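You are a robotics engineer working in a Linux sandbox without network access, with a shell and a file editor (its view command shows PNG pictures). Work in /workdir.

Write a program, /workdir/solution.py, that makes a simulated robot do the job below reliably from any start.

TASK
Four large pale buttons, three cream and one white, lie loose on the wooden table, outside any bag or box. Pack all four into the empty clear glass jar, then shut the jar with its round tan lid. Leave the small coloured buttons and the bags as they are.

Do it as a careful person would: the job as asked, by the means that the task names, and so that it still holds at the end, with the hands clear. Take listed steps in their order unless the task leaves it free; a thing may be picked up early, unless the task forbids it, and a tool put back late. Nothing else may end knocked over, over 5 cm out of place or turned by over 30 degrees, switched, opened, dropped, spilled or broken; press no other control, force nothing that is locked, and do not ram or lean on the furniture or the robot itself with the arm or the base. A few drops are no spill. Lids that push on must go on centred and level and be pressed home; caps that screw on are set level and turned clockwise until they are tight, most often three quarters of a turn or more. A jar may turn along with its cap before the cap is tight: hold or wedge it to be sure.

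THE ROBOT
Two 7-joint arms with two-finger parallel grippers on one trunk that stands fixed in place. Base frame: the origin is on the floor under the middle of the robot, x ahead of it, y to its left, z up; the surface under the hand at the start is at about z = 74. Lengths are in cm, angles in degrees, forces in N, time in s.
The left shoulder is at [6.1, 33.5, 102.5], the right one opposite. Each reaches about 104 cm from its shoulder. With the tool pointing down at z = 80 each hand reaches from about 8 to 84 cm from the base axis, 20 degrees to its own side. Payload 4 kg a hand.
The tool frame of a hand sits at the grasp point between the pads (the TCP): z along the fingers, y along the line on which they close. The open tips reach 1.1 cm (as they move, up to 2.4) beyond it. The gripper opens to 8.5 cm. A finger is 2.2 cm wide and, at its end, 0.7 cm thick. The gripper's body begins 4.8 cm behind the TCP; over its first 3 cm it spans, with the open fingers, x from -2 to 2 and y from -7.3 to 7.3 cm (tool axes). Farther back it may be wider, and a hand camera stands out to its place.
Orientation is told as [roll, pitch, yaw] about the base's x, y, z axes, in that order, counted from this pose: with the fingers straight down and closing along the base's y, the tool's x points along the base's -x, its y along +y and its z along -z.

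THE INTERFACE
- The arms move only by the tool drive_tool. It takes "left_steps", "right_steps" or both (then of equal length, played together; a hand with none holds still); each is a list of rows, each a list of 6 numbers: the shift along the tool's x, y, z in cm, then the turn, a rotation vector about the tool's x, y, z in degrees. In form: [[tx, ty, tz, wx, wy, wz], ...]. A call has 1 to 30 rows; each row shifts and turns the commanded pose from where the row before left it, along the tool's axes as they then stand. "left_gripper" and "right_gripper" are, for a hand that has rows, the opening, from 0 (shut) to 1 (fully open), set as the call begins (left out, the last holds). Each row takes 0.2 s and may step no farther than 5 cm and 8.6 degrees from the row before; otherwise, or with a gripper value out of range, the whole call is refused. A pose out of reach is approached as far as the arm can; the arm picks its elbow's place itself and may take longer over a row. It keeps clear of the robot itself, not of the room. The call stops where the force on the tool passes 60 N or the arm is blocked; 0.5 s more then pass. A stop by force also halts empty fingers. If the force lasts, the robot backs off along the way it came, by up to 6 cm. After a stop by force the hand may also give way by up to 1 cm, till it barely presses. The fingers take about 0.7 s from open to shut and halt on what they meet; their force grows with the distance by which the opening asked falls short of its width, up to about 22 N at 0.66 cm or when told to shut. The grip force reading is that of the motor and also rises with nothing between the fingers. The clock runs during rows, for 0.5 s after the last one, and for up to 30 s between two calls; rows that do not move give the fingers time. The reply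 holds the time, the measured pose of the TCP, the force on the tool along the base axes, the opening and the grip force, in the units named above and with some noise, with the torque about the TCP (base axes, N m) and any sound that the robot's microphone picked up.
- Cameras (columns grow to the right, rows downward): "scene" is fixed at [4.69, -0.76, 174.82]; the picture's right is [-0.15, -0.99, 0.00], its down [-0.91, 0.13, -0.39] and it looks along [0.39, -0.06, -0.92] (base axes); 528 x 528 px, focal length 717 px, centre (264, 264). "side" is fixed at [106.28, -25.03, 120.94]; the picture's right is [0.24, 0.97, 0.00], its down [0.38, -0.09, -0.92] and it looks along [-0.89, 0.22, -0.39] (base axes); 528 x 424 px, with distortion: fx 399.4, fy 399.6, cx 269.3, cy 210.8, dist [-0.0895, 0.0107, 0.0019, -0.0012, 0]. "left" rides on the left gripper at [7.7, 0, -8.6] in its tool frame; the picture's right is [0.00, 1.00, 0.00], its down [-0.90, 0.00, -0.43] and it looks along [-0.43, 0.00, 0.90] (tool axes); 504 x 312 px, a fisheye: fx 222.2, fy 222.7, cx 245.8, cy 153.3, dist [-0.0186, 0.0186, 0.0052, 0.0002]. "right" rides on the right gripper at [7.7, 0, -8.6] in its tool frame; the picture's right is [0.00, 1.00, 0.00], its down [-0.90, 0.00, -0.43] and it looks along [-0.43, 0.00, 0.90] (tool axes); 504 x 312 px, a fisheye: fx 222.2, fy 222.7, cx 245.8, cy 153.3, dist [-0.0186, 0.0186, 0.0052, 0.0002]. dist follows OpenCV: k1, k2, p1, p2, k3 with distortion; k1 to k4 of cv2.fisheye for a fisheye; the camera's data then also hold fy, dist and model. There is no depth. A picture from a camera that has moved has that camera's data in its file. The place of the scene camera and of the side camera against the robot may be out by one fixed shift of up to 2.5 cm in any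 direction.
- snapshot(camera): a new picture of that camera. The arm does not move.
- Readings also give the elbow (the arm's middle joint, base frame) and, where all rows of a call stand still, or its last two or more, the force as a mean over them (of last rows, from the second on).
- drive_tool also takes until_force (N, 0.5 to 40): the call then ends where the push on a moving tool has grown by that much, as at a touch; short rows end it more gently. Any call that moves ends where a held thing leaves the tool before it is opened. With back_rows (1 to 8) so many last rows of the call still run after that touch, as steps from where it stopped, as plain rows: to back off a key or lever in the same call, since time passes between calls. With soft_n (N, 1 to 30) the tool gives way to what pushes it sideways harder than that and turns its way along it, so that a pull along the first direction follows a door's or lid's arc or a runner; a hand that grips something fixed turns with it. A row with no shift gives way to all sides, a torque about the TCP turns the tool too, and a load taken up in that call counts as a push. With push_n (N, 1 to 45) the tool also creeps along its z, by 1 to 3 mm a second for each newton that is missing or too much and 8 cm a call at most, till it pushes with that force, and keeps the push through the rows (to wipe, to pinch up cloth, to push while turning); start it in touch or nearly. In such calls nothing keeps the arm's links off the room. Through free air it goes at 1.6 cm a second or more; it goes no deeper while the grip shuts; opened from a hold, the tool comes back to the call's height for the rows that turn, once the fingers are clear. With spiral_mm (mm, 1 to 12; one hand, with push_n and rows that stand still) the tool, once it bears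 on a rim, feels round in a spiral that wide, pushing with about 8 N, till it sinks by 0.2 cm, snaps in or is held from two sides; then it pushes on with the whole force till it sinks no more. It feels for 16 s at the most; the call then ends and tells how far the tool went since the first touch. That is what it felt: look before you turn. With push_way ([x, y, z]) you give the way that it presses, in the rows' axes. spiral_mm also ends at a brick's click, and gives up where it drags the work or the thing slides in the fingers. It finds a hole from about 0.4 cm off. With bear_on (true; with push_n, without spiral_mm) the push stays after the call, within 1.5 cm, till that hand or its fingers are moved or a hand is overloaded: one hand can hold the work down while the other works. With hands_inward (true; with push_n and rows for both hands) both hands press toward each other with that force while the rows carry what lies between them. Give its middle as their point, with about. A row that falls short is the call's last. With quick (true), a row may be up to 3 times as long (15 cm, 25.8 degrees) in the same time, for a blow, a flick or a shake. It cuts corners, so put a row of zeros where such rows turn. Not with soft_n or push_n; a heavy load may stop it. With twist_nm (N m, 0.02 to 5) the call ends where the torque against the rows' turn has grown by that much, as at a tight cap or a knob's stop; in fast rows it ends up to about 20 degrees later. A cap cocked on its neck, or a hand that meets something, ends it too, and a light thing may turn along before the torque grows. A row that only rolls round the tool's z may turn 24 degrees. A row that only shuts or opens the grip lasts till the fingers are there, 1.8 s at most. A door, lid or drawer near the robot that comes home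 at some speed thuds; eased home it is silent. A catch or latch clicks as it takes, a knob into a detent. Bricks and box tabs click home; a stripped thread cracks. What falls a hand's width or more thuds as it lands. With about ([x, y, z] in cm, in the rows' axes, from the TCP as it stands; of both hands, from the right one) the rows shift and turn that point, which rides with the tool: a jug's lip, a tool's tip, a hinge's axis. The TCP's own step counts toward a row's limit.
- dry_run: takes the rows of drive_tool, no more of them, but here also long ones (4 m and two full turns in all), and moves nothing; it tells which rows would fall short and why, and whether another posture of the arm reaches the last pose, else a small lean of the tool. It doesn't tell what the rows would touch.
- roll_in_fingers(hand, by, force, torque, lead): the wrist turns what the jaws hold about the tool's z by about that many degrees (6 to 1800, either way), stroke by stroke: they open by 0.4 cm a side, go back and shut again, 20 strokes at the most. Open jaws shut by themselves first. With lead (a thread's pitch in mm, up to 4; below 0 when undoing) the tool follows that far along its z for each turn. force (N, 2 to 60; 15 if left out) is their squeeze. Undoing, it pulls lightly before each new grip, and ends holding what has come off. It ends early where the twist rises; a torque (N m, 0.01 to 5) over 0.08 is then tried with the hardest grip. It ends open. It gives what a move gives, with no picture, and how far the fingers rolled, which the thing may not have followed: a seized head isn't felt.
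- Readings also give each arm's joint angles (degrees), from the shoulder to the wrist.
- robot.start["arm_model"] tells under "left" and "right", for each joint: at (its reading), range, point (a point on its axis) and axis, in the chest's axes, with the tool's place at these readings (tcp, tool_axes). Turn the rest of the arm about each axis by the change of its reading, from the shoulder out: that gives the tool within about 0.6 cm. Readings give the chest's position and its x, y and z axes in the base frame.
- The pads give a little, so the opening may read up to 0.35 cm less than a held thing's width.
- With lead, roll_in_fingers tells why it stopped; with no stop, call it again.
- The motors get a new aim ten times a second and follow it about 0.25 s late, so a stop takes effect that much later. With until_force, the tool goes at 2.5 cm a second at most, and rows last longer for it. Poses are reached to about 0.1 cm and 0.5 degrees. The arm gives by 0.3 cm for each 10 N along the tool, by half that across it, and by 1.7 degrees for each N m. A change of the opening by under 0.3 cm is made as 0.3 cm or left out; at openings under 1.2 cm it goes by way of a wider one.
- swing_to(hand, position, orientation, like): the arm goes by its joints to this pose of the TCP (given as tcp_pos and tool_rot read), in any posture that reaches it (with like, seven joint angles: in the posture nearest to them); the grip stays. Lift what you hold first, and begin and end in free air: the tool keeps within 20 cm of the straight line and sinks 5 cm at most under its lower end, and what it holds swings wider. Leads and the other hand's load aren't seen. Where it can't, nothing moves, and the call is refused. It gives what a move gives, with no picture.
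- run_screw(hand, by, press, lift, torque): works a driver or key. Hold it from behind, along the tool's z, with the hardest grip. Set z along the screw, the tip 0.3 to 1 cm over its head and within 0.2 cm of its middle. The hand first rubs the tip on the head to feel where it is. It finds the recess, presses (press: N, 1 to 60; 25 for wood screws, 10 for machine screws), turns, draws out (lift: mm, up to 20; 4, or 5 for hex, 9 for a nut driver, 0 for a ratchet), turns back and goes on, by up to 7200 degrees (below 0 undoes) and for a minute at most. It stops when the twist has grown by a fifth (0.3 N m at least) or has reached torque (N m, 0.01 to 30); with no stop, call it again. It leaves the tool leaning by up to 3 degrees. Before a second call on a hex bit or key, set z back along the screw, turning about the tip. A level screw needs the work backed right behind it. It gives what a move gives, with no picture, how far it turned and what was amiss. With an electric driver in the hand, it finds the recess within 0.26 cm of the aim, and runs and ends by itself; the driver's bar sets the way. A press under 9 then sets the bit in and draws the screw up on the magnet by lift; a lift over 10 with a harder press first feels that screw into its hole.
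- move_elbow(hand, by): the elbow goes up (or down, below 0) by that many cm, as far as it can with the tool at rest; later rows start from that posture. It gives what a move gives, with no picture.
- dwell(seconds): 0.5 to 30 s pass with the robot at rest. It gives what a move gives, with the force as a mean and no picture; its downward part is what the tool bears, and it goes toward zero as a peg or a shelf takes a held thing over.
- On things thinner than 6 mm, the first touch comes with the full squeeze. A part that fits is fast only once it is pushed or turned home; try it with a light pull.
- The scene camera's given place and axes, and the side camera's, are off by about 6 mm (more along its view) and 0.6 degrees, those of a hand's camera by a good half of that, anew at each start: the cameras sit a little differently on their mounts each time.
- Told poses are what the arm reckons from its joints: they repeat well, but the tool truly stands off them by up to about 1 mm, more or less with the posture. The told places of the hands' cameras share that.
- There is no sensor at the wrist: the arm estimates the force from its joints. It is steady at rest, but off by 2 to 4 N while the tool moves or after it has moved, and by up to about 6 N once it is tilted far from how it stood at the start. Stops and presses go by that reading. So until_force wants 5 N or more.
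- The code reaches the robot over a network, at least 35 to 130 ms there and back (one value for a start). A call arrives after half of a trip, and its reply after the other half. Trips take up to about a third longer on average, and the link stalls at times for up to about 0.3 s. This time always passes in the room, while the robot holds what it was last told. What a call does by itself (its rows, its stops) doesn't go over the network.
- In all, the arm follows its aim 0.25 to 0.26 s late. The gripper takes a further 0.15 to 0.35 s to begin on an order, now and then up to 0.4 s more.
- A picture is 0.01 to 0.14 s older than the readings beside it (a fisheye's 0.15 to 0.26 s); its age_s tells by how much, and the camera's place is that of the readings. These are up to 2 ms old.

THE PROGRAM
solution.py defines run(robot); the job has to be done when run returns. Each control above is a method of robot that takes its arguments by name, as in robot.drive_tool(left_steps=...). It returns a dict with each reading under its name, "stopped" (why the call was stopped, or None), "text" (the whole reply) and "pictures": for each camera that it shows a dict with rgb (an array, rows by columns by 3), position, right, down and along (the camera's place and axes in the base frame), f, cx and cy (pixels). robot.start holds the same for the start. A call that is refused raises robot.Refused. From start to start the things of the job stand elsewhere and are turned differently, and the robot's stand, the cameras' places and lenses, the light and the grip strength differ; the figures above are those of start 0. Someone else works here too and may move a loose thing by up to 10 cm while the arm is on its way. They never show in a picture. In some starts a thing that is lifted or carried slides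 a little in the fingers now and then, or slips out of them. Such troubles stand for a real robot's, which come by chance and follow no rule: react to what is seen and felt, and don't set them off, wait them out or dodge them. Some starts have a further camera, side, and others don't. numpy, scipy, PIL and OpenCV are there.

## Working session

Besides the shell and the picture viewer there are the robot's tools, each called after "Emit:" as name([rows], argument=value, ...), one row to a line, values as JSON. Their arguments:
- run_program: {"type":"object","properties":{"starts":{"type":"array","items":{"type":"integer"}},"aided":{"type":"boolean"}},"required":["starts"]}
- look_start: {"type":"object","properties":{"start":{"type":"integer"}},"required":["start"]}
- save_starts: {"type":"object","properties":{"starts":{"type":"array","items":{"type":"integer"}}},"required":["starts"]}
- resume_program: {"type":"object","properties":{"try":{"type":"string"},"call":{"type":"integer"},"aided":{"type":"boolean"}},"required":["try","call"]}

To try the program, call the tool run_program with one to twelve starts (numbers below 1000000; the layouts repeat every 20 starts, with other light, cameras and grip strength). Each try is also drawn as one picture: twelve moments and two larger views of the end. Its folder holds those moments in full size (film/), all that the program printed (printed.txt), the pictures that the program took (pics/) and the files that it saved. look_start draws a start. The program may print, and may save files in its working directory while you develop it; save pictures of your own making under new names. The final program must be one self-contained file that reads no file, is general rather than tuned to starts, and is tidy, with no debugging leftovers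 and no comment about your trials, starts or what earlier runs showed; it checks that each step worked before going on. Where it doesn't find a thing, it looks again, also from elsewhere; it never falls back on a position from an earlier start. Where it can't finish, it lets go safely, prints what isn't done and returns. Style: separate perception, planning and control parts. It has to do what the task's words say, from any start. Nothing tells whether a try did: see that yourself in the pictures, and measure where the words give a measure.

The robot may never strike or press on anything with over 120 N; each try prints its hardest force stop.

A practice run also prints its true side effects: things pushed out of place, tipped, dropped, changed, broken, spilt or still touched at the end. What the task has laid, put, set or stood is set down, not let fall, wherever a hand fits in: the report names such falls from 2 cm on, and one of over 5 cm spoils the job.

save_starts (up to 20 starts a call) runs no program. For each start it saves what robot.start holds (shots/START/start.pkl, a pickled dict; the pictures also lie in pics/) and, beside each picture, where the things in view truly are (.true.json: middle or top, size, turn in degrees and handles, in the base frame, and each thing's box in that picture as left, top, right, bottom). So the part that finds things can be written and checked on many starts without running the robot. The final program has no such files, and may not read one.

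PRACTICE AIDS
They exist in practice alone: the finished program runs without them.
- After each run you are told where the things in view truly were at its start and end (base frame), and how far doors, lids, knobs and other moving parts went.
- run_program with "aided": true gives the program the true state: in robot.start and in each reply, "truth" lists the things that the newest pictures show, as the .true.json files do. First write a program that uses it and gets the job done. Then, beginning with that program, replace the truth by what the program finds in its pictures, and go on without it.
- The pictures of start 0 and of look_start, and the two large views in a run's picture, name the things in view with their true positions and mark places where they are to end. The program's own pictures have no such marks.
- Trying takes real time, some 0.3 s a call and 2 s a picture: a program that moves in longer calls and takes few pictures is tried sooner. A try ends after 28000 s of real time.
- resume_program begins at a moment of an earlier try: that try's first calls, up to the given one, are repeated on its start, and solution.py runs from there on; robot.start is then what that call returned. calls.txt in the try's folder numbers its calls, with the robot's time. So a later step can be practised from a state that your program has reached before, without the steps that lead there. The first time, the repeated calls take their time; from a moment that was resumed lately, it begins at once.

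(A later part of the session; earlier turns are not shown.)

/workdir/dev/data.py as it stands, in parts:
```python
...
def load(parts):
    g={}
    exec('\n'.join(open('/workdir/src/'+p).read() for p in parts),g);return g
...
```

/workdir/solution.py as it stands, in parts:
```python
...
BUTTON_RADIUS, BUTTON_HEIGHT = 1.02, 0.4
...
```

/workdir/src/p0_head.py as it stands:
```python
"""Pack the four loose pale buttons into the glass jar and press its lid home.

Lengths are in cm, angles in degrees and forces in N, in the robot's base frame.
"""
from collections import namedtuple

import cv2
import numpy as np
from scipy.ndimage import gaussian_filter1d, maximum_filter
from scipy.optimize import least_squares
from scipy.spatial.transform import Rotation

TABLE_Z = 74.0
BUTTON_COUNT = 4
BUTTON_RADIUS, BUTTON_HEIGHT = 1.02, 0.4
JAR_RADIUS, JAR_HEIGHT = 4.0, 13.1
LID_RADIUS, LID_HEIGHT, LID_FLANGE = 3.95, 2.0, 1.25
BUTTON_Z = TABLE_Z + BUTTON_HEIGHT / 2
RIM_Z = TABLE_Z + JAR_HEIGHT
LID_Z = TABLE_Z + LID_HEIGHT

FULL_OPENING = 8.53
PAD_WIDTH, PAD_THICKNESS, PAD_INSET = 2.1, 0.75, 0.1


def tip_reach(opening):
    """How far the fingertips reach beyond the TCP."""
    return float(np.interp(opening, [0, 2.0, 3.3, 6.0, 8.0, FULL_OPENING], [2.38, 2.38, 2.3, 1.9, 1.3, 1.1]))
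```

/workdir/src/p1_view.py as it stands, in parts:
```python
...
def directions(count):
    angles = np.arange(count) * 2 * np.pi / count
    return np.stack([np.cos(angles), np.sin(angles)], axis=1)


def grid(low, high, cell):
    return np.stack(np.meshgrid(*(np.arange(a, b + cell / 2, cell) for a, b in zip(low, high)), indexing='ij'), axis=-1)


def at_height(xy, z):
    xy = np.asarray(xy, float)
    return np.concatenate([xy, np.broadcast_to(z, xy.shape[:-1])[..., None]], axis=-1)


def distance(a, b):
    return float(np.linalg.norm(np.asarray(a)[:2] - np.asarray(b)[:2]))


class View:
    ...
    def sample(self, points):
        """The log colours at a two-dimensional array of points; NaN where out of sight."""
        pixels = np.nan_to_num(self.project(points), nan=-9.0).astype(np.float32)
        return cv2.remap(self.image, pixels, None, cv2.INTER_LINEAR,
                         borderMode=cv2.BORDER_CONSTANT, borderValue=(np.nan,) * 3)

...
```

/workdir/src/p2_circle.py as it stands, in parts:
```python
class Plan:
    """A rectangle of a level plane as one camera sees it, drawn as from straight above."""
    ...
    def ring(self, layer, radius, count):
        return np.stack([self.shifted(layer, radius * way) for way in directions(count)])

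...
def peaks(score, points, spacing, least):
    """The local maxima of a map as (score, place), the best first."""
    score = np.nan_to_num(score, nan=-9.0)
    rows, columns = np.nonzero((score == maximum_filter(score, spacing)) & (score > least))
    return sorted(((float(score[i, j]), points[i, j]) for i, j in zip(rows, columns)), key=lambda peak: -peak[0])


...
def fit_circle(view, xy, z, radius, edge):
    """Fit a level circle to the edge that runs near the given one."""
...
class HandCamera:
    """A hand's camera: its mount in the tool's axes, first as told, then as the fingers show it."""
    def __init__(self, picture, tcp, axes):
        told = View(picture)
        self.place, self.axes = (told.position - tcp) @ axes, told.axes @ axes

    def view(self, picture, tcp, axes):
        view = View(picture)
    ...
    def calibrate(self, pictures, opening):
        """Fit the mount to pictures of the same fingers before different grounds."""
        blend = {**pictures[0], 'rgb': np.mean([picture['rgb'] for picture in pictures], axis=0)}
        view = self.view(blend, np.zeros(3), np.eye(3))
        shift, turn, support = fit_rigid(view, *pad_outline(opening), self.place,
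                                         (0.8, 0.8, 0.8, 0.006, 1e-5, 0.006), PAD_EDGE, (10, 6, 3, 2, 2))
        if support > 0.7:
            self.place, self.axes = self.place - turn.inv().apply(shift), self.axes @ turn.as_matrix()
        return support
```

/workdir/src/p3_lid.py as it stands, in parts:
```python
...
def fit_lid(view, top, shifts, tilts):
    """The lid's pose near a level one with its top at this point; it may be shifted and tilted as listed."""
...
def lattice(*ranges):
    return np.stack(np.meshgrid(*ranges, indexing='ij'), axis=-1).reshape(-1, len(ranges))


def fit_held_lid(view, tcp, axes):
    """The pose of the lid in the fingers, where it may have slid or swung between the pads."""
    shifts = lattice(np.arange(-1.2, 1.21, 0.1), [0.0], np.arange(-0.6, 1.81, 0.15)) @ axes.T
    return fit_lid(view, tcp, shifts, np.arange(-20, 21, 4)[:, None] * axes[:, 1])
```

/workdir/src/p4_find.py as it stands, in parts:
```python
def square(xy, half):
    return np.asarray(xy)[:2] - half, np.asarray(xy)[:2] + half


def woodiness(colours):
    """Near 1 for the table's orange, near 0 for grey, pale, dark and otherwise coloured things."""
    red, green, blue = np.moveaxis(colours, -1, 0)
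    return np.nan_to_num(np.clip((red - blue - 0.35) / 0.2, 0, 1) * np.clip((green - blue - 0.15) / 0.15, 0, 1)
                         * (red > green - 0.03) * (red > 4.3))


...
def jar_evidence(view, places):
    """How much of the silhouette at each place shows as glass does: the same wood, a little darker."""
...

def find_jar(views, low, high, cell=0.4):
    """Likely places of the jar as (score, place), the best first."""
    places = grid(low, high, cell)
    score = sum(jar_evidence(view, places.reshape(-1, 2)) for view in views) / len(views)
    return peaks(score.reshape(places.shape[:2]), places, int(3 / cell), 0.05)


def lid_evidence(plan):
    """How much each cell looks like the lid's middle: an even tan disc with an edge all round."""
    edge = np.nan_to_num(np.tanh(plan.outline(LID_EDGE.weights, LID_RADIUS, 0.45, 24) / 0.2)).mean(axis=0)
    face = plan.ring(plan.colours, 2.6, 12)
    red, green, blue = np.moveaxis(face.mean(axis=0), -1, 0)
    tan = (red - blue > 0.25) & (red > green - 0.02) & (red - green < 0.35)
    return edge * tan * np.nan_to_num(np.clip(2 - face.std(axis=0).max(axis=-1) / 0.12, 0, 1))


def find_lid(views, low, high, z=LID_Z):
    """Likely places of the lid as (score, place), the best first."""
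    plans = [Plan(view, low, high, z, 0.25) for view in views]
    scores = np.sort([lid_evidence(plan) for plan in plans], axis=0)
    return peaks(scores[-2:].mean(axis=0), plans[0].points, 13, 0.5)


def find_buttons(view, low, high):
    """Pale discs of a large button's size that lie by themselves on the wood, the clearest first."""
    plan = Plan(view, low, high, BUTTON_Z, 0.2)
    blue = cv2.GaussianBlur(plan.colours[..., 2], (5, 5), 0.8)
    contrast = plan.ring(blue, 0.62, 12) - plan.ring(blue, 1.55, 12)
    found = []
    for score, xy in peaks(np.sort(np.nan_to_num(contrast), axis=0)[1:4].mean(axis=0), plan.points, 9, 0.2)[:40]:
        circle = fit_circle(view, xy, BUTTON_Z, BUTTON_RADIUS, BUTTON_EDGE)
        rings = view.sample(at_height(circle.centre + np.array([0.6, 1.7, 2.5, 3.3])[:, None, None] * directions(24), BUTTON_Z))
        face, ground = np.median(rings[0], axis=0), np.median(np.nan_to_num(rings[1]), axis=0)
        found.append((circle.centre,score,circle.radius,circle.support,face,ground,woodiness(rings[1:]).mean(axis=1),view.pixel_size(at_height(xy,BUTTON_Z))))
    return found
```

View /workdir/v/m.png

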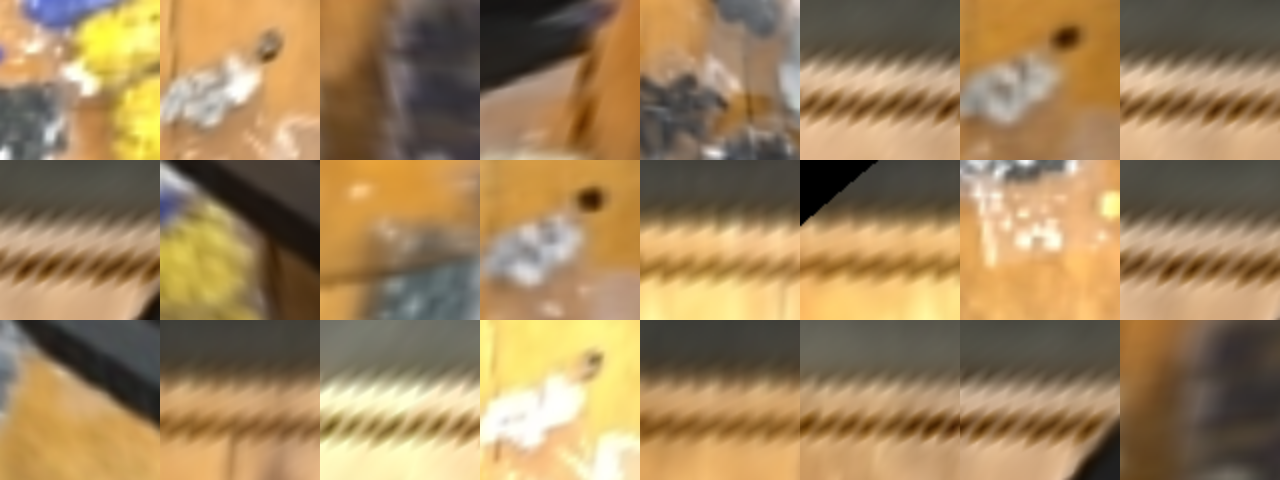

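```bash
cd /workdir && python - <<'E'
p='/workdir/src/p4_find.py';s=open(p).read()
a=s.index('def find_jar');b=s.index('def lid_evidence');c=s.index('def find_buttons')
s=s[:a]+'''def find_jar(views, low, high, cell=0.4):
    """Likely places of the jar as (score, place), the best first."""
    places = grid(low, high, cell)
    scores = np.sort([jar_evidence(view, places.reshape(-1, 2)) for view in views], axis=0)
    return peaks(scores[-3:].mean(axis=0).reshape(places.shape[:2]), places, int(3 / cell), 0.25)


def fit_rim(view, xy):
    """The middle of the jar's rim, seen from about straight above this place; None if it is not there."""
    for score, place in find_jar([view], *square(xy, 3.5), cell=0.1)[:1]:
        rim = fit_circle(view, place, RIM_Z, JAR_RADIUS, RIM_EDGE)
        if score > 0.5 and rim.support > 0.5 and abs(rim.radius - JAR_RADIUS) < 0.15:
            return rim.centre
    return None


'''+s[b:c]+'''def spot_lid(view, xy, reach, z=LID_Z):
    """The pose of a lid that lies within reach of this place with its top at about z; None if there is none."""
    for _, place in find_lid([view], *square(xy, reach + LID_RADIUS + 1), z)[:3]:
        steps = np.arange(-0.6, 0.61, 0.1)
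        lid = fit_lid(view, at_height(place, z), lattice(steps, steps, np.arange(-0.6, 0.61, 0.3)), np.zeros((1, 3)))
        if lid.support > 0.6 and abs(lid.top[2] - z) < 1.0:
            return lid
    return None


def pale_discs(view, low, high, z):
    """Pale round things of a large button's size as (contrast, circle), the clearest first."""
    plan = Plan(view, low, high, z, 0.2)
    blue = cv2.GaussianBlur(plan.colours[..., 2], (5, 5), 0.8)
    contrast = np.sort(np.nan_to_num(plan.ring(blue, 0.62, 12) - plan.ring(blue, 1.55, 12)), axis=0)
    discs = []
    for score, xy in peaks(contrast[1:4].mean(axis=0), plan.points, 9, 0.15)[:60]:
        circle = fit_circle(view, xy, z, BUTTON_RADIUS, BUTTON_EDGE)
        red, _, blue = np.median(view.sample(at_height(circle.centre + 0.6 * directions(24), z)[None])[0], axis=0)
        if 0.9 < circle.radius / BUTTON_RADIUS < 1.14 and circle.support > 0.8 and -0.2 < red - blue < 0.5:
            discs.append((score, circle))
    return discs


def find_buttons(view, low, high):
    """Large pale buttons that lie by themselves on the wood, as (score, place)."""
    found = []
    for score, circle in pale_discs(view, low, high, BUTTON_Z):
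        around = circle.centre + np.array([1.7, 2.5])[:, None, None] * directions(24)
        wood = woodiness(view.sample(at_height(around, TABLE_Z))).mean()
        if wood > 0.4:
            found.append((score * wood * circle.support ** 4, circle.centre))
    return found


def merge_sightings(sightings, least):
    """Add up the scores of sightings at one place; each place is that of its clearest sighting."""
    merged = []
    for score, xy in sorted(sightings, key=lambda sighting: -sighting[0]):
        same = next((entry for entry in merged if distance(entry[1], xy) < 1.4), None)
        if same is None:
            merged.append([score, xy])
        else:
            same[0] += score
    return sorted((entry for entry in merged if entry[0] > least), key=lambda entry: -entry[0])


def buttons_in_jar(view, jar):
    """How many buttons surely lie in the jar; some may hide others."""
    discs = pale_discs(view, *square(jar, JAR_RADIUS + 1.5), BUTTON_Z + 0.5)
    inside = [(score, circle.centre) for score, circle in discs if distance(circle.centre, jar) < JAR_RADIUS - 0.9]
    return len(merge_sightings(inside, 0.25))


def pale_area(view, jar):
    """The area of the jar's floor, in square cm, that something pale covers."""
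    plan = Plan(view, *square(jar, JAR_RADIUS), BUTTON_Z + 0.5, 0.1)
    floor = np.linalg.norm(plan.points - jar, axis=-1) < JAR_RADIUS - 0.3
    return float(np.sum(floor & (plan.colours[..., 0] - plan.colours[..., 2] < 0.45)) * plan.cell ** 2)


class WoodMap:
    """Where bare table has been seen; everywhere else something may be in the way."""

    CELL = 0.5

    def __init__(self):
        self.points = grid(*WORKSPACE, self.CELL)
        self.wood = np.zeros(self.points.shape[:2])
        self.busy = 1 - self.wood

    def add(self, views, buttons):
        for view in views:
            self.wood = np.maximum(self.wood, woodiness(view.sample(at_height(self.points, TABLE_Z))))
        for xy in buttons:
            self.wood[np.linalg.norm(self.points - xy, axis=-1) < BUTTON_RADIUS + 0.6] = 1.0
        self.busy = cv2.GaussianBlur(1 - self.wood, (0, 0), 1.2 / self.CELL)

    def clutter(self, points):
        """The share of these points that are not over bare table."""
        cells = (points[:, :2] - WORKSPACE[0]) / self.CELL
        return float(map_coordinates(self.busy, cells.T, order=1, cval=1.0).mean())
'''
open(p,'w').write(s)
p='/workdir/src/p0_head.py';s=open(p).read()
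s=s.replace("import gaussian_filter1d, maximum_filter\nfrom scipy.optimize import least_squares","import gaussian_filter1d, map_coordinates, maximum_filter")
s=s.replace("BUTTON_COUNT = 4","WORKSPACE = np.array([[12.0, -66.0], [100.0, 58.0]])\nBUTTON_COUNT = 4")
s=s.replace("LID_Z = TABLE_Z + LID_HEIGHT\n","LID_Z = TABLE_Z + LID_HEIGHT\nSHUT_Z = RIM_Z + LID_FLANGE\n")
open(p,'w').write(s)
E
cat > src/p5_plan.py <<'E'


# ------------------------------------------------------------------ planning

Pose = namedtuple('Pose', 'position yaw lean')  # lean: the tool's turn about the line on which the fingers close
Choice = namedtuple('Choice', 'cost pose')
Cylinder = namedtuple('Cylinder', 'xy radius top')

HOVER_Z = RIM_Z + 5.6  # the hand and what it holds pass over the jar
SURVEY_Z = TABLE_Z + 34.0
PINCH_OPENING = 3.4
RELEASE_OPENING = 2.6
RELEASE_DEPTH = 3.6  # of the fingertips under the rim; any deeper, the knuckles would meet it
OVERLOOKED = np.array([6.0, 0.0, 5.6])  # where, in the tool's axes, the hand camera sees a rim best
LEANS = (0, -4, 4, -8, 8, -12, 12, -16, 16, -20, 20, -24, 24)
SURVEYS = (((30, 15, 25), (45, 15, 25), (60, 15, 25)),  # x, distance to the arm's side, yaw from the bearing
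           ((32, 38, 100), (50, 38, 100), (67, 36, 100), (68, 17, 100)),
           ((24, 8, 170), (42, 8, 170), (60, 8, 170), (62, 30, 170), (36, 30, 170)))


def tool_axes(yaw, lean=0.0, roll=0.0):
    return Rotation.from_euler('xyz', [roll, lean, yaw], degrees=True).as_matrix() * [-1, 1, -1]


def at_z(pose, z):
    return pose._replace(position=at_height(pose.position[:2], z))


def raised(pose, by):
    return at_z(pose, pose.position[2] + by)


def pose_with(tool_point, place, yaw, lean):
    """The pose that brings a point given in the tool's axes to this place."""
    return Pose(place - tool_axes(yaw, lean) @ tool_point, yaw, lean)


def overlook(xy, z, yaw, lean):
    """The pose from which the hand camera looks down on this place."""
    pose = pose_with(OVERLOOKED, at_height(xy, z), yaw, lean)
    return at_z(pose, max(pose.position[2], HOVER_Z))


class Reach:
    """What one arm can reach: a shell round its shoulder for the wrist, and the yaws of its last joint."""

    def __init__(self, start, side):
        model = start['arm_model'][side]
        joints = np.array(model['point'])
        upper, fore = np.linalg.norm(joints[3] - joints[1]), np.linalg.norm(joints[5] - joints[3])
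        self.sign = 1 if side == 'left' else -1
        self.shoulder = np.array(start['chest position']) + joints[1] @ np.array(start['chest axes'])
        self.hand = np.linalg.norm(model['tcp'] - joints[5])
        self.longest, self.shortest = np.sqrt(
            upper ** 2 + fore ** 2 + 2 * upper * fore * np.cos(np.radians(model['range'][3])))

    def margin(self, pose):
        span = np.linalg.norm(pose.position - self.hand * tool_axes(pose.yaw, pose.lean)[:, 2] - self.shoulder)
        return min(span - self.shortest, self.longest - span)

    def yaw(self, xy, turn):
        """The yaw that is turned outward by so much from the arm's bearing to this place."""
        return np.degrees(np.arctan2(xy[1] - self.shoulder[1], xy[0] - self.shoulder[0])) + self.sign * turn

    def viewpoint(self, xy, turn):
        """A pose high over this place, or as near to it as the arm gets."""
        pose = Pose(at_height(xy, SURVEY_Z), self.yaw(xy, turn), 0.0)
        away = at_height(pose.position[:2] - self.shoulder[:2], 0.0)
        poses = (pose._replace(position=pose.position - share * away) for share in np.arange(0, 0.6, 0.02))
        return next((nearer for nearer in poses if self.margin(nearer) > 2.0), pose)

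    def survey(self, level):
        return [self.viewpoint((x, self.sign * y), turn) for x, y, turn in SURVEYS[level]]

    def park(self):
        return Pose(np.array([44.0, self.sign * 50.0, SURVEY_Z]), self.sign * 45.0, 0.0)

    def choose(self, xy, leans, build, cost, liked_yaw=None):
        """The cheapest way of working at a place. build(yaw, lean) gives the poses, the working one first."""
        liked_yaw = self.yaw(xy, 50) if liked_yaw is None else liked_yaw
        best = Choice(np.inf, None)
        for lean in leans:
            for yaw in self.yaw(xy, np.arange(20, 281, 10)):
                price = 0.3 * abs(lean) + abs(yaw - liked_yaw) / 100
                if price < best.cost:
                    poses = build(yaw, lean)
                    margin = min(self.margin(pose) for pose in poses + [at_z(poses[0], HOVER_Z)])
                    price += (0.3 * max(0.0, 3 - margin) + cost(poses[0])) if margin > 0.8 else np.inf
                    if price < best.cost:
                        best = Choice(price, poses[0])
        return best


def finger_points(opening):
    half, tip = opening / 2, tip_reach(opening)
    return lattice([-1.1, 0, 1.1], [-half - 0.8, -half, half, half + 0.8], tip - np.array([0, 1, 2, 3.3]))


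def body_points(opening):
    """Points on the links, knuckles, housing and camera of a hand, in the tool's axes."""
    half, tip = opening / 2, tip_reach(opening)
    links, knuckle = half + np.array([0, 1.5, 3.1]), min(7.4, 6.2 + half / 4)
    return np.vstack([
        lattice([-1.5, 0, 1.5], np.r_[links, -links], tip - np.array([3.9, 5.0])),
        lattice([-2, 0, 2], np.linspace(-knuckle, knuckle, 11), [-5, -7, -9.5]),
        *(at_height(3.9 * directions(18), z) for z in (-9.8, -12, -14)),
        lattice([-5.7, -4.5, -3.2], [-2, 0, 2], [-8.1, -10, -12.2]),
        lattice([5, 6.8, 8.5, 10.2], [-1.4, 1.4], [-8.3, -10, -12.5])])


def crowding(pose, opening, cylinders, wood):
    """What it costs to bring the hand straight down to this pose; infinite if it would meet a known thing."""
    axes = tool_axes(pose.yaw, pose.lean)
    fingers, body = (pose.position + part(opening) @ axes.T for part in (finger_points, body_points))
    points = np.vstack([fingers, body])
    gap = min((np.maximum(np.linalg.norm(points[:, :2] - thing.xy, axis=1) - thing.radius,
                          points[:, 2] - thing.top).min() for thing in cylinders), default=np.inf)
    if gap < 0.4:
        return np.inf
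    return 2.5 * max(0.0, 1.5 - gap) + 6 * wood.clutter(fingers) + 3 * wood.clutter(body)


def sameness(pose, failed):
    """What it costs to close the fingers along nearly the same line as in tries that failed."""
    return sum(3 * np.cos(np.radians(pose.yaw - yaw)) ** 8 for yaw in failed)


def pinch_pose(xy, yaw, lean):
    """The pose at which the fingertips stand on the table on either side of a button."""
    axes = tool_axes(yaw, lean)
    downhill = -np.sign(lean) * axes[:, 0]
    inset = min(1.1, 0.08 / abs(np.tan(np.radians(lean)))) if lean else 0.0
    corner = at_height(xy + inset * downhill[:2], TABLE_Z)
    return Pose(corner - 1.1 * downhill - tip_reach(PINCH_OPENING) * axes[:, 2], yaw, lean)


def plan_pinch(reach, xy, cylinders, wood, failed=()):
    return reach.choose(xy, LEANS, lambda yaw, lean: [pinch_pose(xy, yaw, lean)],
                        lambda pose: crowding(pose, PINCH_OPENING, cylinders, wood) + sameness(pose, failed))


def release_pose(jar, yaw, lean):
    return pose_with(np.array([0, 0, tip_reach(RELEASE_OPENING)]), at_height(jar, RIM_Z - RELEASE_DEPTH), yaw, lean)


def plan_at_jar(reach, jar, liked_yaw=None, leans=LEANS[:9]):
    """A pose in the jar's mouth whose yaw and lean also allow the look into the jar."""
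    return reach.choose(jar, leans, lambda yaw, lean: [release_pose(jar, yaw, lean), overlook(jar, RIM_Z, yaw, lean)],
                        lambda pose: 0.0, liked_yaw)


def lid_grip_pose(top, yaw, lean):
    """The pose at which the open fingers span the lid's flange and end at its lower edge."""
    return pose_with(np.array([0, 0, 0.05]), top, yaw, lean)


def plan_lid_grip(reach, top, cylinders, wood, failed=(), leans=LEANS[:9]):
    return reach.choose(top[:2], leans, lambda yaw, lean: [lid_grip_pose(top, yaw, lean)],
                        lambda pose: crowding(pose, FULL_OPENING, cylinders, wood) + sameness(pose, failed))


def free_place(reaches, near, cylinders, wood):
    """A place on bare table, clear of the other things, that both arms reach with ease."""
    def price(xy):
        pose = Pose(at_height(xy, LID_Z), 0.0, 0.0)
        margin = min(reach.margin(at_z(pose, z)) for reach in reaches for z in (LID_Z, HOVER_Z))
        room = min(distance(xy, thing.xy) - thing.radius - (thing.top - TABLE_Z) / 2 for thing in cylinders)
        clutter = wood.clutter(np.vstack([xy + radius * directions(12) for radius in (2, 5, 8)]))
        return 5 * max(0.0, 4 - margin) + 5 * max(0.0, 8 - room) + 100 * clutter + distance(xy, near) / 10

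    return min(grid((26, -24), (66, 24), 2.0).reshape(-1, 2), key=price)
E
cat > src/p6_arm.py <<'E'


# ------------------------------------------------------------------- control

STILL = [0.0] * 6
USUAL_POSTURE = np.array([-62.0, 40.0, -65.0, 75.0, 35.0, 85.0, 130.0])  # elbow up and out, wrist unwound


class Unfinished(Exception):
    """The job cannot be carried on."""


class Arm:
    """Moves one arm to poses in the base frame, and looks through its camera."""

    def __init__(self, robot, side):
        self.robot, self.side = robot, side
        self.reach = Reach(robot.start, side)
        self.yaw, self.parked, self.snapped = 0.0, False, False
        self.read(robot.start)
        self.aim, self.aim_axes = self.position, self.axes
        self.camera = HandCamera(robot.start['pictures'][side], self.position, self.axes)

    def read(self, reply):
        roll, self.lean, yaw = reply[self.side + '_tool_rot']
        self.yaw += (yaw - self.yaw + 180) % 360 - 180
        self.axes = tool_axes(yaw, self.lean, roll)
        self.position = np.array(reply[self.side + '_tcp_pos'], float)
        self.opening = reply[self.side + '_opening']
        self.joints = np.array(reply[self.side + '_joint angles'], float)
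        self.snapped |= any('heard' in line and 'snap' in line for line in reply.get('text', '').splitlines())

    @property
    def pose(self):
        return Pose(self.position.copy(), self.yaw, self.lean)

    def picture(self):
        return self.robot.snapshot(camera=self.side)['pictures'][self.side]

    def look(self):
        return self.camera.view(self.picture(), self.position, self.axes)

    def drive(self, rows, opening=None, **options):
        """Play rows and keep track of the pose that the arm is aiming at. Returns why it stopped early, or None."""
        options[self.side + '_steps'] = rows
        if opening is not None:
            options[self.side + '_gripper'] = opening / FULL_OPENING
        reply = self.robot.drive_tool(**options)
        self.read(reply)
        self.parked = False
        for row in rows:
            self.aim = self.aim + self.aim_axes @ row[:3]
            self.aim_axes = self.aim_axes @ Rotation.from_rotvec(row[3:], degrees=True).as_matrix()
        miss = self.position - self.aim
        twist = Rotation.from_matrix(self.aim_axes.T @ self.axes).as_rotvec(degrees=True)
        lost = reply['stopped'] or 'push_n' in options or np.linalg.norm(miss) > 0.35 or np.linalg.norm(twist) > 1.5
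        share = 1.0 if lost else 0.4
        self.aim = self.aim + share * miss
        self.aim_axes = self.aim_axes @ Rotation.from_rotvec(share * twist, degrees=True).as_matrix()
        return reply['stopped']

    def rows_to(self, pose, step):
        turn = np.hypot(pose.yaw - self.yaw, pose.lean - self.lean)
        count = int(np.ceil(max(np.linalg.norm(pose.position - self.aim) / step, turn / 7.0, 1)))
        rows, position, axes = [], self.aim, self.aim_axes
        for share in np.arange(1, count + 1) / count:
            next_position = self.aim + share * (pose.position - self.aim)
            next_axes = tool_axes(self.yaw + share * (pose.yaw - self.yaw), self.lean + share * (pose.lean - self.lean))
            rows.append(np.r_[axes.T @ (next_position - position),
                              Rotation.from_matrix(axes.T @ next_axes).as_rotvec(degrees=True)].tolist())
            position, axes = next_position, next_axes
        return rows

    def move(self, pose, step=4.0, opening=None, **options):
        """Go straight to a pose. False if the arm was stopped on its way or fell short."""
        for _ in range(6):
            rows = self.rows_to(pose, step) + [STILL]
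            if self.drive(rows[:24], opening, **options):
                return False
            if len(rows) <= 24 and np.linalg.norm(self.position - pose.position) < 0.3 and abs(self.yaw - pose.yaw) < 2:
                return True
        return False

    def rise(self, z=HOVER_Z):
        return self.position[2] > z - 0.5 or self.move(at_z(self.pose, z), step=3.0)

    def travel(self, pose, opening=None):
        """Go to a pose above all things on the table, first rising clear of them."""
        return self.rise() and self.move(pose, opening=opening)

    def feel_down(self, z, step=0.25):
        """Go down as far as z. True if the hand met something on the way."""
        return bool(self.drive(self.rows_to(at_z(self.pose, z)._replace(position=at_height(self.aim[:2], z)), step)[:30],
                               until_force=6))

    def grip(self, opening):
        self.drive([STILL], opening)

    def park(self):
        """Leave the table to the other arm, in the posture for which the yaws are planned."""
        if self.parked:
            return
        pose = self.reach.park()
        self.rise(SURVEY_Z - 6)
        arrived = self.move(pose, opening=FULL_OPENING)
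        if not arrived or self.joints[1] < 0 or abs(self.joints[2] - USUAL_POSTURE[2]) > 60:
            try:
                self.read(self.robot.swing_to(hand=self.side, position=pose.position.tolist(),
                                              orientation=[0.0, 0.0, pose.yaw], like=USUAL_POSTURE.tolist()))
                self.yaw = pose.yaw + (self.yaw - pose.yaw + 180) % 360 - 180
                self.aim, self.aim_axes = self.position, self.axes
            except self.robot.Refused:
                pass
        self.parked = True
E
```

```text
(no output)
```

```bash
cd /workdir && cat > src/p7_job.py <<'E'


class Thing:
    """A loose thing: where it was last seen, and how the tries to take it went."""

    def __init__(self, xy, top):
        self.xy, self.top = np.asarray(xy, float), top
        self.failed_yaws, self.misses, self.jar_checked = [], 0, False


def least_doubted(sightings, refuted):
    """Sightings as places, the best first; those where a closer look found nothing count for less."""
    def worth(sighting):
        return sighting[0] * 0.3 ** sum(distance(sighting[1], place) < 2.0 for place in refuted)

    return [xy for _, xy in sorted(sightings, key=worth, reverse=True)]


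class Table:
    """What is known of the things on the table, and the looks that keep it up to date."""

    def __init__(self, arms):
        self.arms = arms
        self.wood = WoodMap()
        self.jar, self.lid, self.buttons = None, None, []
        self.no_jar, self.no_lid, self.no_button = [], [], []
        self.packed, self.maybe_packed = 0, 0

    def make_room(self, arm):
        for other in self.arms:
            if other is not arm:
                other.park()

    def cylinders(self, but=None):
        loose = [(self.lid, LID_RADIUS)] + [(button, BUTTON_RADIUS) for button in self.buttons]
        things = [Cylinder(thing.xy, radius, thing.top) for thing, radius in loose if thing not in (None, but)]
        return things + ([] if self.jar is None else [Cylinder(self.jar, JAR_RADIUS, RIM_Z)])

    def outside_jar(self, xy):
        return self.jar is None or distance(xy, self.jar) > JAR_RADIUS

    def survey(self, level):
        """Look the table over with both empty hands, and note whatever is not known yet."""
        views = []
        for arm in sorted(self.arms, key=lambda arm: arm.parked):
            self.make_room(arm)
            views += arm.sweep(arm.reach.survey(level % len(SURVEYS)))
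        if self.jar is None:
            self.note_jar(views, *WORKSPACE)
        if self.lid is None:
            self.note_lid(views)
        sightings = merge_sightings([found for view in views for found in find_buttons(view, *WORKSPACE)], 0.3)
        places = [xy for xy in least_doubted(sightings, self.no_button) if self.outside_jar(xy)]
        self.buttons = [Thing(xy, TABLE_Z + BUTTON_HEIGHT) for xy in places[:BUTTON_COUNT - self.packed]]
        self.wood.add(views, [button.xy for button in self.buttons])

    def note_jar(self, views, low, high):
        self.jar = next(iter(least_doubted(find_jar(views, low, high), self.no_jar)), None)

    def note_lid(self, views):
        sightings = [(score, at_height(xy, LID_Z)) for score, xy in find_lid(views, *WORKSPACE)]
        if self.jar is not None:
            sightings += [(score, at_height(xy, SHUT_Z)) for score, xy in find_lid(views, *square(self.jar, 9), SHUT_Z)]
        self.lid = next((Thing(top[:2], top[2]) for top in least_doubted(sightings, self.no_lid)), None)

    def arm_for_jar(self):
        return min(self.arms, key=lambda arm: plan_at_jar(arm.reach, self.jar).cost + arm.parked)

    def visit_jar(self, arm, leans=LEANS[:9]):
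        """The view into the jar from above, after a search if it has gone; None if this arm cannot get it."""
        last_seen, searches = self.jar, 0
        for _ in range(10):
            if self.jar is None:
                poses = [arm.reach.viewpoint(last_seen + offset, 25 + 60 * (searches % 3))
                         for offset in ((-2, -8), (12, 0), (-2, 8))]
                self.note_jar(arm.sweep(poses, arm.opening), *(square(last_seen, 20) if searches < 2 else WORKSPACE))
                searches += 1
                continue
            pose = plan_at_jar(arm.reach, self.jar, arm.yaw, leans).pose
            if pose is None:
                return None
            if not arm.travel(overlook(self.jar, RIM_Z, pose.yaw, pose.lean)) and arm.let_slip:
                return None
            view = arm.look()
            rim = fit_rim(view, self.jar)
            if rim is None:
                self.no_jar.append(self.jar)
            elif distance(rim, self.jar) < 1.0:
                self.jar = rim
                return view
            self.jar = rim
        raise Unfinished('the jar was not found')

    def jar_in_doubt(self, view, thing):
        """Whether the jar, near enough to have been put in the hand's way, does not show at its place."""
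        if thing.jar_checked or distance(thing.xy, self.jar) > 22 or jar_shows(view, self.jar):
            return False
        thing.jar_checked = True
        return True

    def spot_button(self, view, button, reach):
        """The place of the button, if it lies within reach of where it was last seen."""
        others = [other.xy for other in self.buttons if other is not button]
        places = [xy for score, xy in find_buttons(view, *square(button.xy, reach + 2))
                  if score > 0.2 and distance(xy, button.xy) < reach and self.outside_jar(xy)
                  and all(distance(xy, other) > 1.2 for other in others)]
        return min(places, key=lambda xy: distance(xy, button.xy), default=None)

    def free_place(self, near):
        return free_place([arm.reach for arm in self.arms], near, self.cylinders(), self.wood)


class Packer:
    """Puts the buttons into the jar."""

    def __init__(self, table):
        self.table = table

    def run(self):
        table, searches = self.table, 0
        for _ in range(45):
            packed = table.packed
            if packed >= BUTTON_COUNT or not table.buttons and searches > len(SURVEYS):
                break
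            if table.buttons:
                self.pack_next()
            else:
                table.survey(searches)
                searches += 1
            if table.packed > packed:
                searches = 0
        if table.packed + table.maybe_packed < BUTTON_COUNT:
            raise Unfinished(f'only {table.packed} of the {BUTTON_COUNT} buttons are in the jar, and it is left open')

    def pack_next(self):
        table, options = self.table, []
        for arm in table.arms:
            extra = 0.7 * arm.parked + min(20.0, plan_at_jar(arm.reach, table.jar).cost)
            for button in table.buttons:
                cost, pose = plan_pinch(arm.reach, button.xy, table.cylinders(button), table.wood, button.failed_yaws)
                options.append((cost + extra + distance(button.xy, arm.reach.shoulder) / 40, arm, button, pose))
        _, arm, button, pose = min(options, key=lambda option: option[0])
        if pose is None or button.misses >= 2 or len(button.failed_yaws) >= 6:
            table.buttons.remove(button)
            table.no_button.append(button.xy)
            return
        table.make_room(arm)
        if self.pick(arm, button, pose):
            table.buttons.remove(button)
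            self.deliver(arm)

    def pick(self, arm, button, pose):
        """Take a button by its edge. False if it was not there, has moved or was missed."""
        table = self.table
        arm.travel(at_z(pose, HOVER_Z), PINCH_OPENING)
        view = arm.look()
        if table.jar_in_doubt(view, button):
            table.visit_jar(arm)
            return False
        for reach in (13.0, 1.2):
            xy = table.spot_button(view, button, reach)
            if xy is None:
                button.misses += 1
                break
            moved, button.xy = distance(xy, button.xy) > 1.0, xy
            if moved:
                return False
            pose = pinch_pose(xy, pose.yaw, pose.lean)
            if reach < 2:
                if self.pinch(arm, pose, 0.22 + 0.06 * len(button.failed_yaws)):
                    return True
            elif arm.move(raised(pose, 3.0), step=0.6, until_force=10):
                view = arm.look()
                continue
            break
        button.failed_yaws.append(pose.yaw)
        return False

    @staticmethod
    def pinch(arm, pose, leeway):
        """Stand the fingertips on the table and close them. False if they came down on something else."""
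        arm.move(raised(pose, 1.2), step=0.6, until_force=10)
        if not arm.feel_down(pose.position[2] - 1.0) or arm.position[2] > pose.position[2] + leeway:
            return False
        arm.move(raised(arm.pose, 0.03))
        if arm.take(BUTTON_WIDTHS):
            return True
        arm.grip(PINCH_OPENING)
        return False

    def deliver(self, arm):
        """Bring the held button into the jar, or within reach of the other arm."""
        table = self.table
        for _ in range(4):
            view = table.visit_jar(arm) if arm.rise() else None
            if view is None or not arm.holding:
                break
            pose = release_pose(table.jar, arm.yaw, arm.lean)
            if arm.move(at_z(pose, HOVER_Z - 1.5), step=3.0):
                arm.move(pose, step=0.5, until_force=6)
            if arm.holding and arm.position[2] < pose.position[2] + 1.2 and jar_shows(arm.look(), table.jar):
                arm.grip(RELEASE_OPENING)
                return self.count_in(arm, released=True)
            if not arm.holding:
                break
        if arm.holding:
            return self.set_down(arm)
        print('A button slipped out of the fingers.')
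        if distance(arm.position, table.jar) < 12:
            return self.count_in(arm, released=False)

    def count_in(self, arm, released):
        """Look into the jar to see whether the button has arrived there."""
        table, aimed_at = self.table, self.table.jar
        table.maybe_packed += 1
        view = table.visit_jar(arm)
        if view is not None:
            arrived = released and distance(table.jar, aimed_at) < 1.5 and pale_area(view, table.jar) > 1.5
            gain = min(table.maybe_packed, max(int(arrived), buttons_in_jar(view, table.jar) - table.packed))
            table.packed, table.maybe_packed = table.packed + gain, table.maybe_packed - gain

    def set_down(self, arm):
        table = self.table
        xy = table.free_place(arm.position)
        pose = plan_pinch(arm.reach, xy, table.cylinders(), table.wood, leans=(arm.grip_lean,)).pose
        arm.set_down(pose or pinch_pose(xy, arm.reach.yaw(xy, 50), 0), PINCH_OPENING)
        table.buttons.append(Thing(xy, TABLE_Z + BUTTON_HEIGHT))


class Closer:
    """Puts the lid on the jar and presses it home."""

    NUDGES = np.vstack([np.zeros((2, 2)), 0.16 * directions(6)[[0, 3, 1, 4, 2, 5]]])

    def __init__(self, table):
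        self.table = table

    def run(self):
        table, searches = self.table, 0
        for _ in range(20):
            if table.lid is None:
                if searches > len(SURVEYS):
                    raise Unfinished('the buttons are in the jar, but the lid was not found')
                table.survey(searches)
                searches += 1
            elif self.next_step():
                return
        raise Unfinished('the buttons are in the jar, but the lid could not be pressed home')

    def plan(self):
        """The arm and the grip for the lid: one that also gets it onto the jar, if there is any."""
        table, lid, options = self.table, self.table.lid, []
        cylinders = table.cylinders(lid) if table.outside_jar(lid.xy) else []
        for arm in table.arms:
            for lean in LEANS[:9]:
                cost, pose = plan_lid_grip(arm.reach, at_height(lid.xy, lid.top), cylinders, table.wood,
                                           lid.failed_yaws, (lean,))
                onward = min(30.0, plan_at_jar(arm.reach, table.jar, None, (lean,)).cost)
                options.append((cost + onward + 0.7 * arm.parked, arm, pose))
        _, arm, pose = min(options, key=lambda option: option[0])
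        if pose is None:
            raise Unfinished('the buttons are in the jar, but the lid is out of reach')
        return arm, pose

    def next_step(self):
        """Look at the lid and do what its place calls for. True once the jar is shut."""
        table, lid = self.table, self.table.lid
        arm, pose = self.plan()
        table.make_room(arm)
        arm.travel(at_z(pose, HOVER_Z), FULL_OPENING)
        view = arm.look()
        seen = spot_lid(view, lid.xy, 12.0, lid.top)
        if seen is None:
            lid.misses += 1
            lid.failed_yaws.append(pose.yaw)
            if lid.misses >= 2:
                table.no_lid.append(lid.xy)
                table.lid = None
            return False
        moved, lid.xy = distance(seen.top, lid.xy) > 1.0, seen.top[:2]
        if moved:
            return False
        if lid.top > RIM_Z:
            if self.press(arm, seen):
                return True
            arm.travel(at_z(pose, HOVER_Z), FULL_OPENING)
        elif table.jar_in_doubt(view, lid):
            table.visit_jar(arm)
            return False
        if self.pick(arm, pose):
            self.deliver(arm)
        else:
            lid.failed_yaws.append(pose.yaw)
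        return False

    def pick(self, arm, pose):
        lid = self.table.lid
        if not arm.move(raised(lid_grip_pose(at_height(lid.xy, lid.top), pose.yaw, pose.lean), 3.0),
                        step=0.6, until_force=10):
            return False
        seen = spot_lid(arm.look(), lid.xy, 1.5, lid.top)
        if seen is None:
            return False
        lid.xy = seen.top[:2]
        top = seen.top if abs(seen.top[2] - lid.top) > 0.4 else at_height(lid.xy, lid.top)
        pose = lid_grip_pose(top, pose.yaw, pose.lean)
        arm.settle(raised(pose, 2.0))
        arm.feel_down(pose.position[2], step=0.3)
        if arm.position[2] < pose.position[2] + 0.5:
            if arm.take(LID_WIDTHS):
                return True
            arm.grip(FULL_OPENING)
        return False

    def deliver(self, arm):
        """Set the held lid into the jar's mouth, or else back on the table."""
        table = self.table
        for nudge in self.NUDGES:
            view = table.visit_jar(arm, (arm.grip_lean,)) if arm.rise() else None
            if view is None or not arm.holding:
                break
            if self.seat(arm, view, table.jar + nudge):
                arm.grip(FULL_OPENING)
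                table.lid = Thing(table.jar, SHUT_Z)
                return
            if not arm.holding:
                break
        if arm.holding:
            return self.set_down(arm)
        print('The lid slipped out of the fingers.')
        arm.robot.dwell(seconds=2)
        table.lid = Thing(arm.position[:2], LID_Z if table.outside_jar(arm.position) else SHUT_Z)

    @staticmethod
    def seat(arm, view, xy):
        """Lower the lid, level, onto the mouth. True if its plug went in."""
        held = fit_held_lid(view, arm.position, arm.axes)
        if held.support < 0.5:
            held = LidPose(arm.position, np.array([0, 0, 1.0]), 0.0)
        tilt = np.degrees(np.arcsin(np.cross([0, 0, 1], held.axis) @ arm.axes[:, 1]))
        if abs(tilt) > 3:
            arm.grip_lean = arm.lean - tilt
        pose = pose_with((held.top - arm.position) @ arm.axes, at_height(xy, SHUT_Z), arm.yaw, arm.grip_lean)
        if not arm.move(raised(pose, 2.6), step=2.5):
            return False
        arm.settle(raised(pose, 1.6), until_force=8)
        if not arm.holding or not arm.feel_down(pose.position[2] - 0.7, step=0.15) or not arm.holding:
            return False
        rest = fit_held_lid(arm.look(), arm.position, arm.axes)
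        if rest.support < 0.5:
            return arm.position[2] < pose.position[2] + 0.6
        return rest.top[2] < SHUT_Z + 0.4 and rest.axis[2] > np.cos(np.radians(5))

    def set_down(self, arm):
        table = self.table
        table.lid = None
        top = at_height(table.free_place(arm.position), LID_Z)
        pose = plan_lid_grip(arm.reach, top, table.cylinders(), table.wood, leans=(arm.grip_lean,)).pose
        arm.set_down(pose or lid_grip_pose(top, arm.reach.yaw(top, 50), 0), FULL_OPENING)
        table.lid = Thing(top[:2], LID_Z)

    def press(self, arm, lid):
        """Press on the lid's middle with shut fingers. False if it does not lie in the mouth or does not snap in."""
        pose = press_pose(at_height(lid.top[:2], SHUT_Z), arm.yaw, arm.lean)
        arm.grip(0.0)
        arm.move(raised(pose, 1.6), step=1.5)
        if not arm.feel_down(pose.position[2] - 0.8, step=0.2) or arm.position[2] > pose.position[2] + 0.45:
            return False
        for force in (15, 25, 35, 45):
            if not any(hand.snapped for hand in self.table.arms) or force == 15:
                arm.drive([STILL] * 5, push_n=force, push_way=(-arm.axes[2]).tolist())
        if not any(hand.snapped for hand in self.table.arms):
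            arm.move(raised(arm.pose, -1.7), step=0.1)
        arm.rise()
        return any(hand.snapped for hand in self.table.arms)


def find_things(table):
    """Survey the table until the jar is found, and make sure of it from above."""
    for level in range(len(SURVEYS)):
        table.survey(level)
        if table.jar is not None:
            arm = table.arm_for_jar()
            table.make_room(arm)
            table.visit_jar(arm)
            return
    raise Unfinished('the jar was not found')


def run(robot):
    arms = [Arm(robot, side) for side in ('left', 'right')]
    table = Table(arms)
    packer, closer = Packer(table), Closer(table)
    try:
        for arm in arms:
            arm.park()
        find_things(table)
        packer.run()
        closer.run()
        print('The buttons are in the jar and its lid has snapped shut.')
    except (Unfinished, robot.Refused) as trouble:
        print(f'Not done: {trouble}.')
        for arm in arms:
            if arm.holding:
                (closer if arm.opening > LID_WIDTHS[0] else packer).set_down(arm)
    for arm in arms:
        arm.park()
E
python - <<'E'
p='/workdir/src/p6_arm.py';s=open(p).read()
s=s.replace('''STILL = [0.0] * 6
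''','''STILL = [0.0] * 6
BUTTON_WIDTHS, LID_WIDTHS = (0.25, 2.45), (7.4, 8.25)  # what the opening reads when the thing is held
''')
s=s.replace('''        self.yaw, self.parked, self.snapped = 0.0, False, False
''','''        self.yaw, self.grip_lean, self.widths = 0.0, 0.0, None
        self.parked, self.snapped, self.let_slip = False, False, False
''')
s=s.replace('''        self.snapped |= any(''','''        if self.holding and ('left the tool' in (reply['stopped'] or '') or self.opening < self.widths[0]):
            self.widths, self.let_slip = None, True
        self.snapped |= any(''')
s=s.replace('''    def picture(self):''','''    @property
    def holding(self):
        return self.widths is not None

    def picture(self):''')
s=s.replace('''    def drive(self, rows''','''    def sweep(self, poses, opening=FULL_OPENING):
        """The views from these poses. The first ones with open fingers also calibrate the camera."""
        shots = []
        for pose in poses:
            self.travel(pose, None if self.holding else opening)
            shots.append((self.picture(), self.position, self.axes))
        if not self.camera.calibrated and self.opening > FULL_OPENING - 0.1:
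            self.camera.calibrate([shot[0] for shot in shots], self.opening)
        return [self.camera.view(*shot) for shot in shots]

    def drive(self, rows''')
a=s.index('    def travel');b=s.index('    def park')
s=s[:a]+'''    def travel(self, pose, opening=None):
        """Go to a pose above the things on the table: up first, then across, then down."""
        self.let_slip = False
        z = max(self.position[2], pose.position[2])
        across = at_z(pose, z) if z > pose.position[2] + 3 else pose
        return (self.rise(max(z - 6, HOVER_Z)) and self.move(across, opening=opening)
                and (across is pose or self.move(pose, step=2.5)))

    def settle(self, pose, **options):
        """Go to a pose, and take out what is left of the error across the table."""
        self.move(pose, step=0.5, **options)
        for _ in range(3):
            error = at_height(pose.position[:2] - self.position[:2], 0.0)
            if np.linalg.norm(error) < 0.05 or self.drive([np.r_[error @ self.aim_axes, 0, 0, 0].tolist(), STILL]):
                return

    def feel_down(self, z, step=0.25):
        """Go straight down as far as z. True if the hand met something on the way."""
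        depth = self.aim[2] - z
        count = int(np.clip(np.ceil(depth / step), 1, 30))
        return bool(self.drive([np.r_[-self.aim_axes[2] * depth / count, 0, 0, 0].tolist()] * count, until_force=6))

    def grip(self, opening):
        self.widths = None
        self.drive([STILL], opening)

    def take(self, widths):
        """Shut the fingers. True if they halt on something of such a width."""
        self.grip(0.0)
        self.grip_lean, self.snapped = round(self.lean), False
        self.widths = widths if widths[0] < self.opening < widths[1] else None
        return self.holding

    def set_down(self, pose, opening):
        """Lower the held thing until it rests, then let go."""
        self.travel(at_z(pose, HOVER_Z))
        if self.move(raised(pose, 2.0), step=0.6, until_force=10):
            self.feel_down(pose.position[2] - 1.0)
        self.grip(opening)
        self.rise()

'''+s[b:]
open(p,'w').write(s)
p='/workdir/src/p5_plan.py';s=open(p).read()
s=s.replace("def plan_pinch(reach, xy, cylinders, wood, failed=()):\n    return reach.choose(xy, LEANS,","def plan_pinch(reach, xy, cylinders, wood, failed=(), leans=LEANS):\n    return reach.choose(xy, leans,")
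s=s.replace("-24, 24)\n","-24, 24, -28, 28, -32, 32)\n")
s=s.replace("def free_place",'''def press_pose(top, yaw, lean):
    """The pose at which the lowest part of the shut fingertips touches this point."""
    return pose_with(np.array([-1.1 * np.sign(round(lean)), 0, tip_reach(0.0)]), top, yaw, lean)


def free_place''')
open(p,'w').write(s)
p='/workdir/src/p2_circle.py';s=open(p).read()
s=s.replace("told.axes @ axes\n","told.axes @ axes\n        self.calibrated = False\n")
s=s.replace("self.axes @ turn.as_matrix()\n        return support\n","self.axes @ turn.as_matrix()\n            self.calibrated = True\n")
open(p,'w').write(s)
p='/workdir/src/p4_find.py';s=open(p).read()
s=s.replace("def fit_rim",'''def jar_shows(view, xy):
    """Whether this view shows the jar at this place."""
    return jar_evidence(view, grid(*square(xy, 0.5), 0.1).reshape(-1, 2)).max() > 0.4


def fit_rim''')
open(p,'w').write(s)
E
cat > dev/hooks.py <<'E'


# ---- development only: logging wrapper
import pickle as _pk, functools as _ft, sys as _sys, traceback as _tb
_run = run
def run(robot):
    np.set_printoptions(precision=2, suppress=True, linewidth=250)
    lines, log, depth, state = [], [], [0], {'t': 0, 'n': 0, 'truth': {}}
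    def short(x):
        if isinstance(x, View): return 'view%s' % x.picture.get('k')
        if isinstance(x, Arm): return x.side
        if isinstance(x, Thing): return 'Thing%s' % np.r_[x.xy, x.top]
        if isinstance(x, Pose): return 'Pose%s' % np.r_[x.position, x.yaw, x.lean]
        if isinstance(x, (float, np.floating)): return '%.2f' % x
        if isinstance(x, (list, tuple)): return '(' + ', '.join(short(i) for i in x[:6]) + ')'
        if isinstance(x, (Table, Packer, Closer, HandCamera)): return ''
        return str(x)[:60]
    def traced(f, name):
        @_ft.wraps(f)
        def g(*a, **k):
            lines.append('  ' * depth[0] + '> %s %s' % (name, ' '.join(short(x) for x in a)))
            depth[0] += 1
            try: r = f(*a, **k)
            finally: depth[0] -= 1
            lines.append('  ' * depth[0] + '< %s %s' % (name, short(r)))
            if name == 'Table.survey':
                t = a[0]; lines.append('  ' * depth[0] + '= jar %s lid %s buttons %s packed %d+%d' % (t.jar, short(t.lid), short(t.buttons), t.packed, t.maybe_packed))
            return r
        return g
    G = globals()
    for cls, names in ((Table, 'survey visit_jar spot_button free_place'), (Packer, 'pick pinch deliver count_in set_down'), (Closer, 'next_step pick deliver seat set_down press')):
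        for n in names.split():
            raw = cls.__dict__.get(n)
            if raw is None: continue
            f = traced(getattr(cls, n), cls.__name__ + '.' + n)
            setattr(cls, n, staticmethod(f) if isinstance(raw, staticmethod) else f)
    for n in 'fit_rim spot_lid fit_held_lid jar_shows buttons_in_jar pale_area'.split():
        if n in G: G[n] = traced(G[n], n)
    arms = {}
    init = Arm.__init__
    def init2(self, r, side): arms[side] = self; init(self, r, side)
    Arm.__init__ = init2
    class Proxy:
        Refused = robot.Refused
        start = robot.start
        def __getattr__(self, name):
            def call(**k):
                r = getattr(robot, name)(**k); state['n'] += 1
                if name == 'snapshot':
                    c = k['camera']; a = arms.get(c); p = r['pictures'][c]; p['k'] = len(log)
                    f = _sys._getframe(1)
                    while f.f_code.co_name in ('picture', 'look', 'g'): f = f.f_back
                    log.append(dict(tag=f.f_code.co_qualname, cam=c, pic=p, truth=r.get('truth', []), tcp=a and a.position, axes=a and a.axes, opening=a and a.opening, mount=a and (a.camera.place, a.camera.axes)))
                    tr = [(t['name'][:1], t['centre']) for t in r.get('truth', []) if t['name'] in ('large button', 'lid', 'glass storage jar') and 'centre' in t]
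                    lines.append('  ' * depth[0] + 'pic %d %s' % (p['k'], ' '.join('%s%s' % x for x in tr)))
                else:
                    s = k.get('hand') or ('left' if 'left_steps' in k else 'right')
                    heard = [l for l in r['text'].split('\n') if 'heard' in l]
                    lines.append('  ' * depth[0] + '#%d %s %s t%.0f %s %s F%s op%.2f j7 %.0f %s %s' % (state['n'], name[:5], s[0], r['time'], r[s + '_tcp_pos'], r[s + '_tool_rot'], r[s + '_contact_force'], r[s + '_opening'], r[s + '_joint angles'][6], (r['stopped'] or '').split(': ')[-1][:40], heard or ''))
                return r
            return call
    try: _run(Proxy())
    except Exception: lines.append(_tb.format_exc()); print(_tb.format_exc()[-600:])
    finally:
        open('trace.txt', 'w').write('\n'.join(lines)); _pk.dump(log, open('log.pkl', 'wb'))
E
cat > build.sh <<'E'
#!/bin/bash
cd /workdir; cat src/p[0-9]_*.py > final.py
if [ "$1" = dev ]; then cat final.py dev/hooks.py > solution.py; else cp final.py solution.py; fi
python -c "import ast;ast.parse(open('solution.py').read())" && python -m pyflakes final.py 2>/dev/null; wc -l final.py
E
chmod +x build.sh; ./build.sh dev; python - <<'E'
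import sys;sys.path.insert(0,'/workdir')
from final import *
import pickle
for lean in (-16,16):
    p=press_pose(np.array([50,0,88.]),30,lean);pts=p.position+finger_points(0)@tool_axes(30,lean).T;print(pts[:,2].min())
s=pickle.load(open('/workdir/shots/0/start.pkl','rb'));r=Reach(s,'left');print(r.hand,r.longest,r.shortest,[p.position.round() for l in range(3) for p in r.survey(l)],'stopped' in s)
E
```

```text
1161 final.py
88.0
88.0
30.95010339239596 73.5016684684894 24.32197020895941 [array([ 30.,  15., 108.]), array([ 45.,  15., 108.]), array([ 60.,  15., 108.]), array([ 32.,  38., 108.]), array([ 50.,  38., 108.]), array([ 67.,  36., 108.]), array([ 64.,  18., 108.]), array([ 24.,   8., 108.]), array([ 42.,   8., 108.]), array([ 60.,   8., 108.]), array([ 62.,  30., 108.]), array([ 36.,  30., 108.])] True
```

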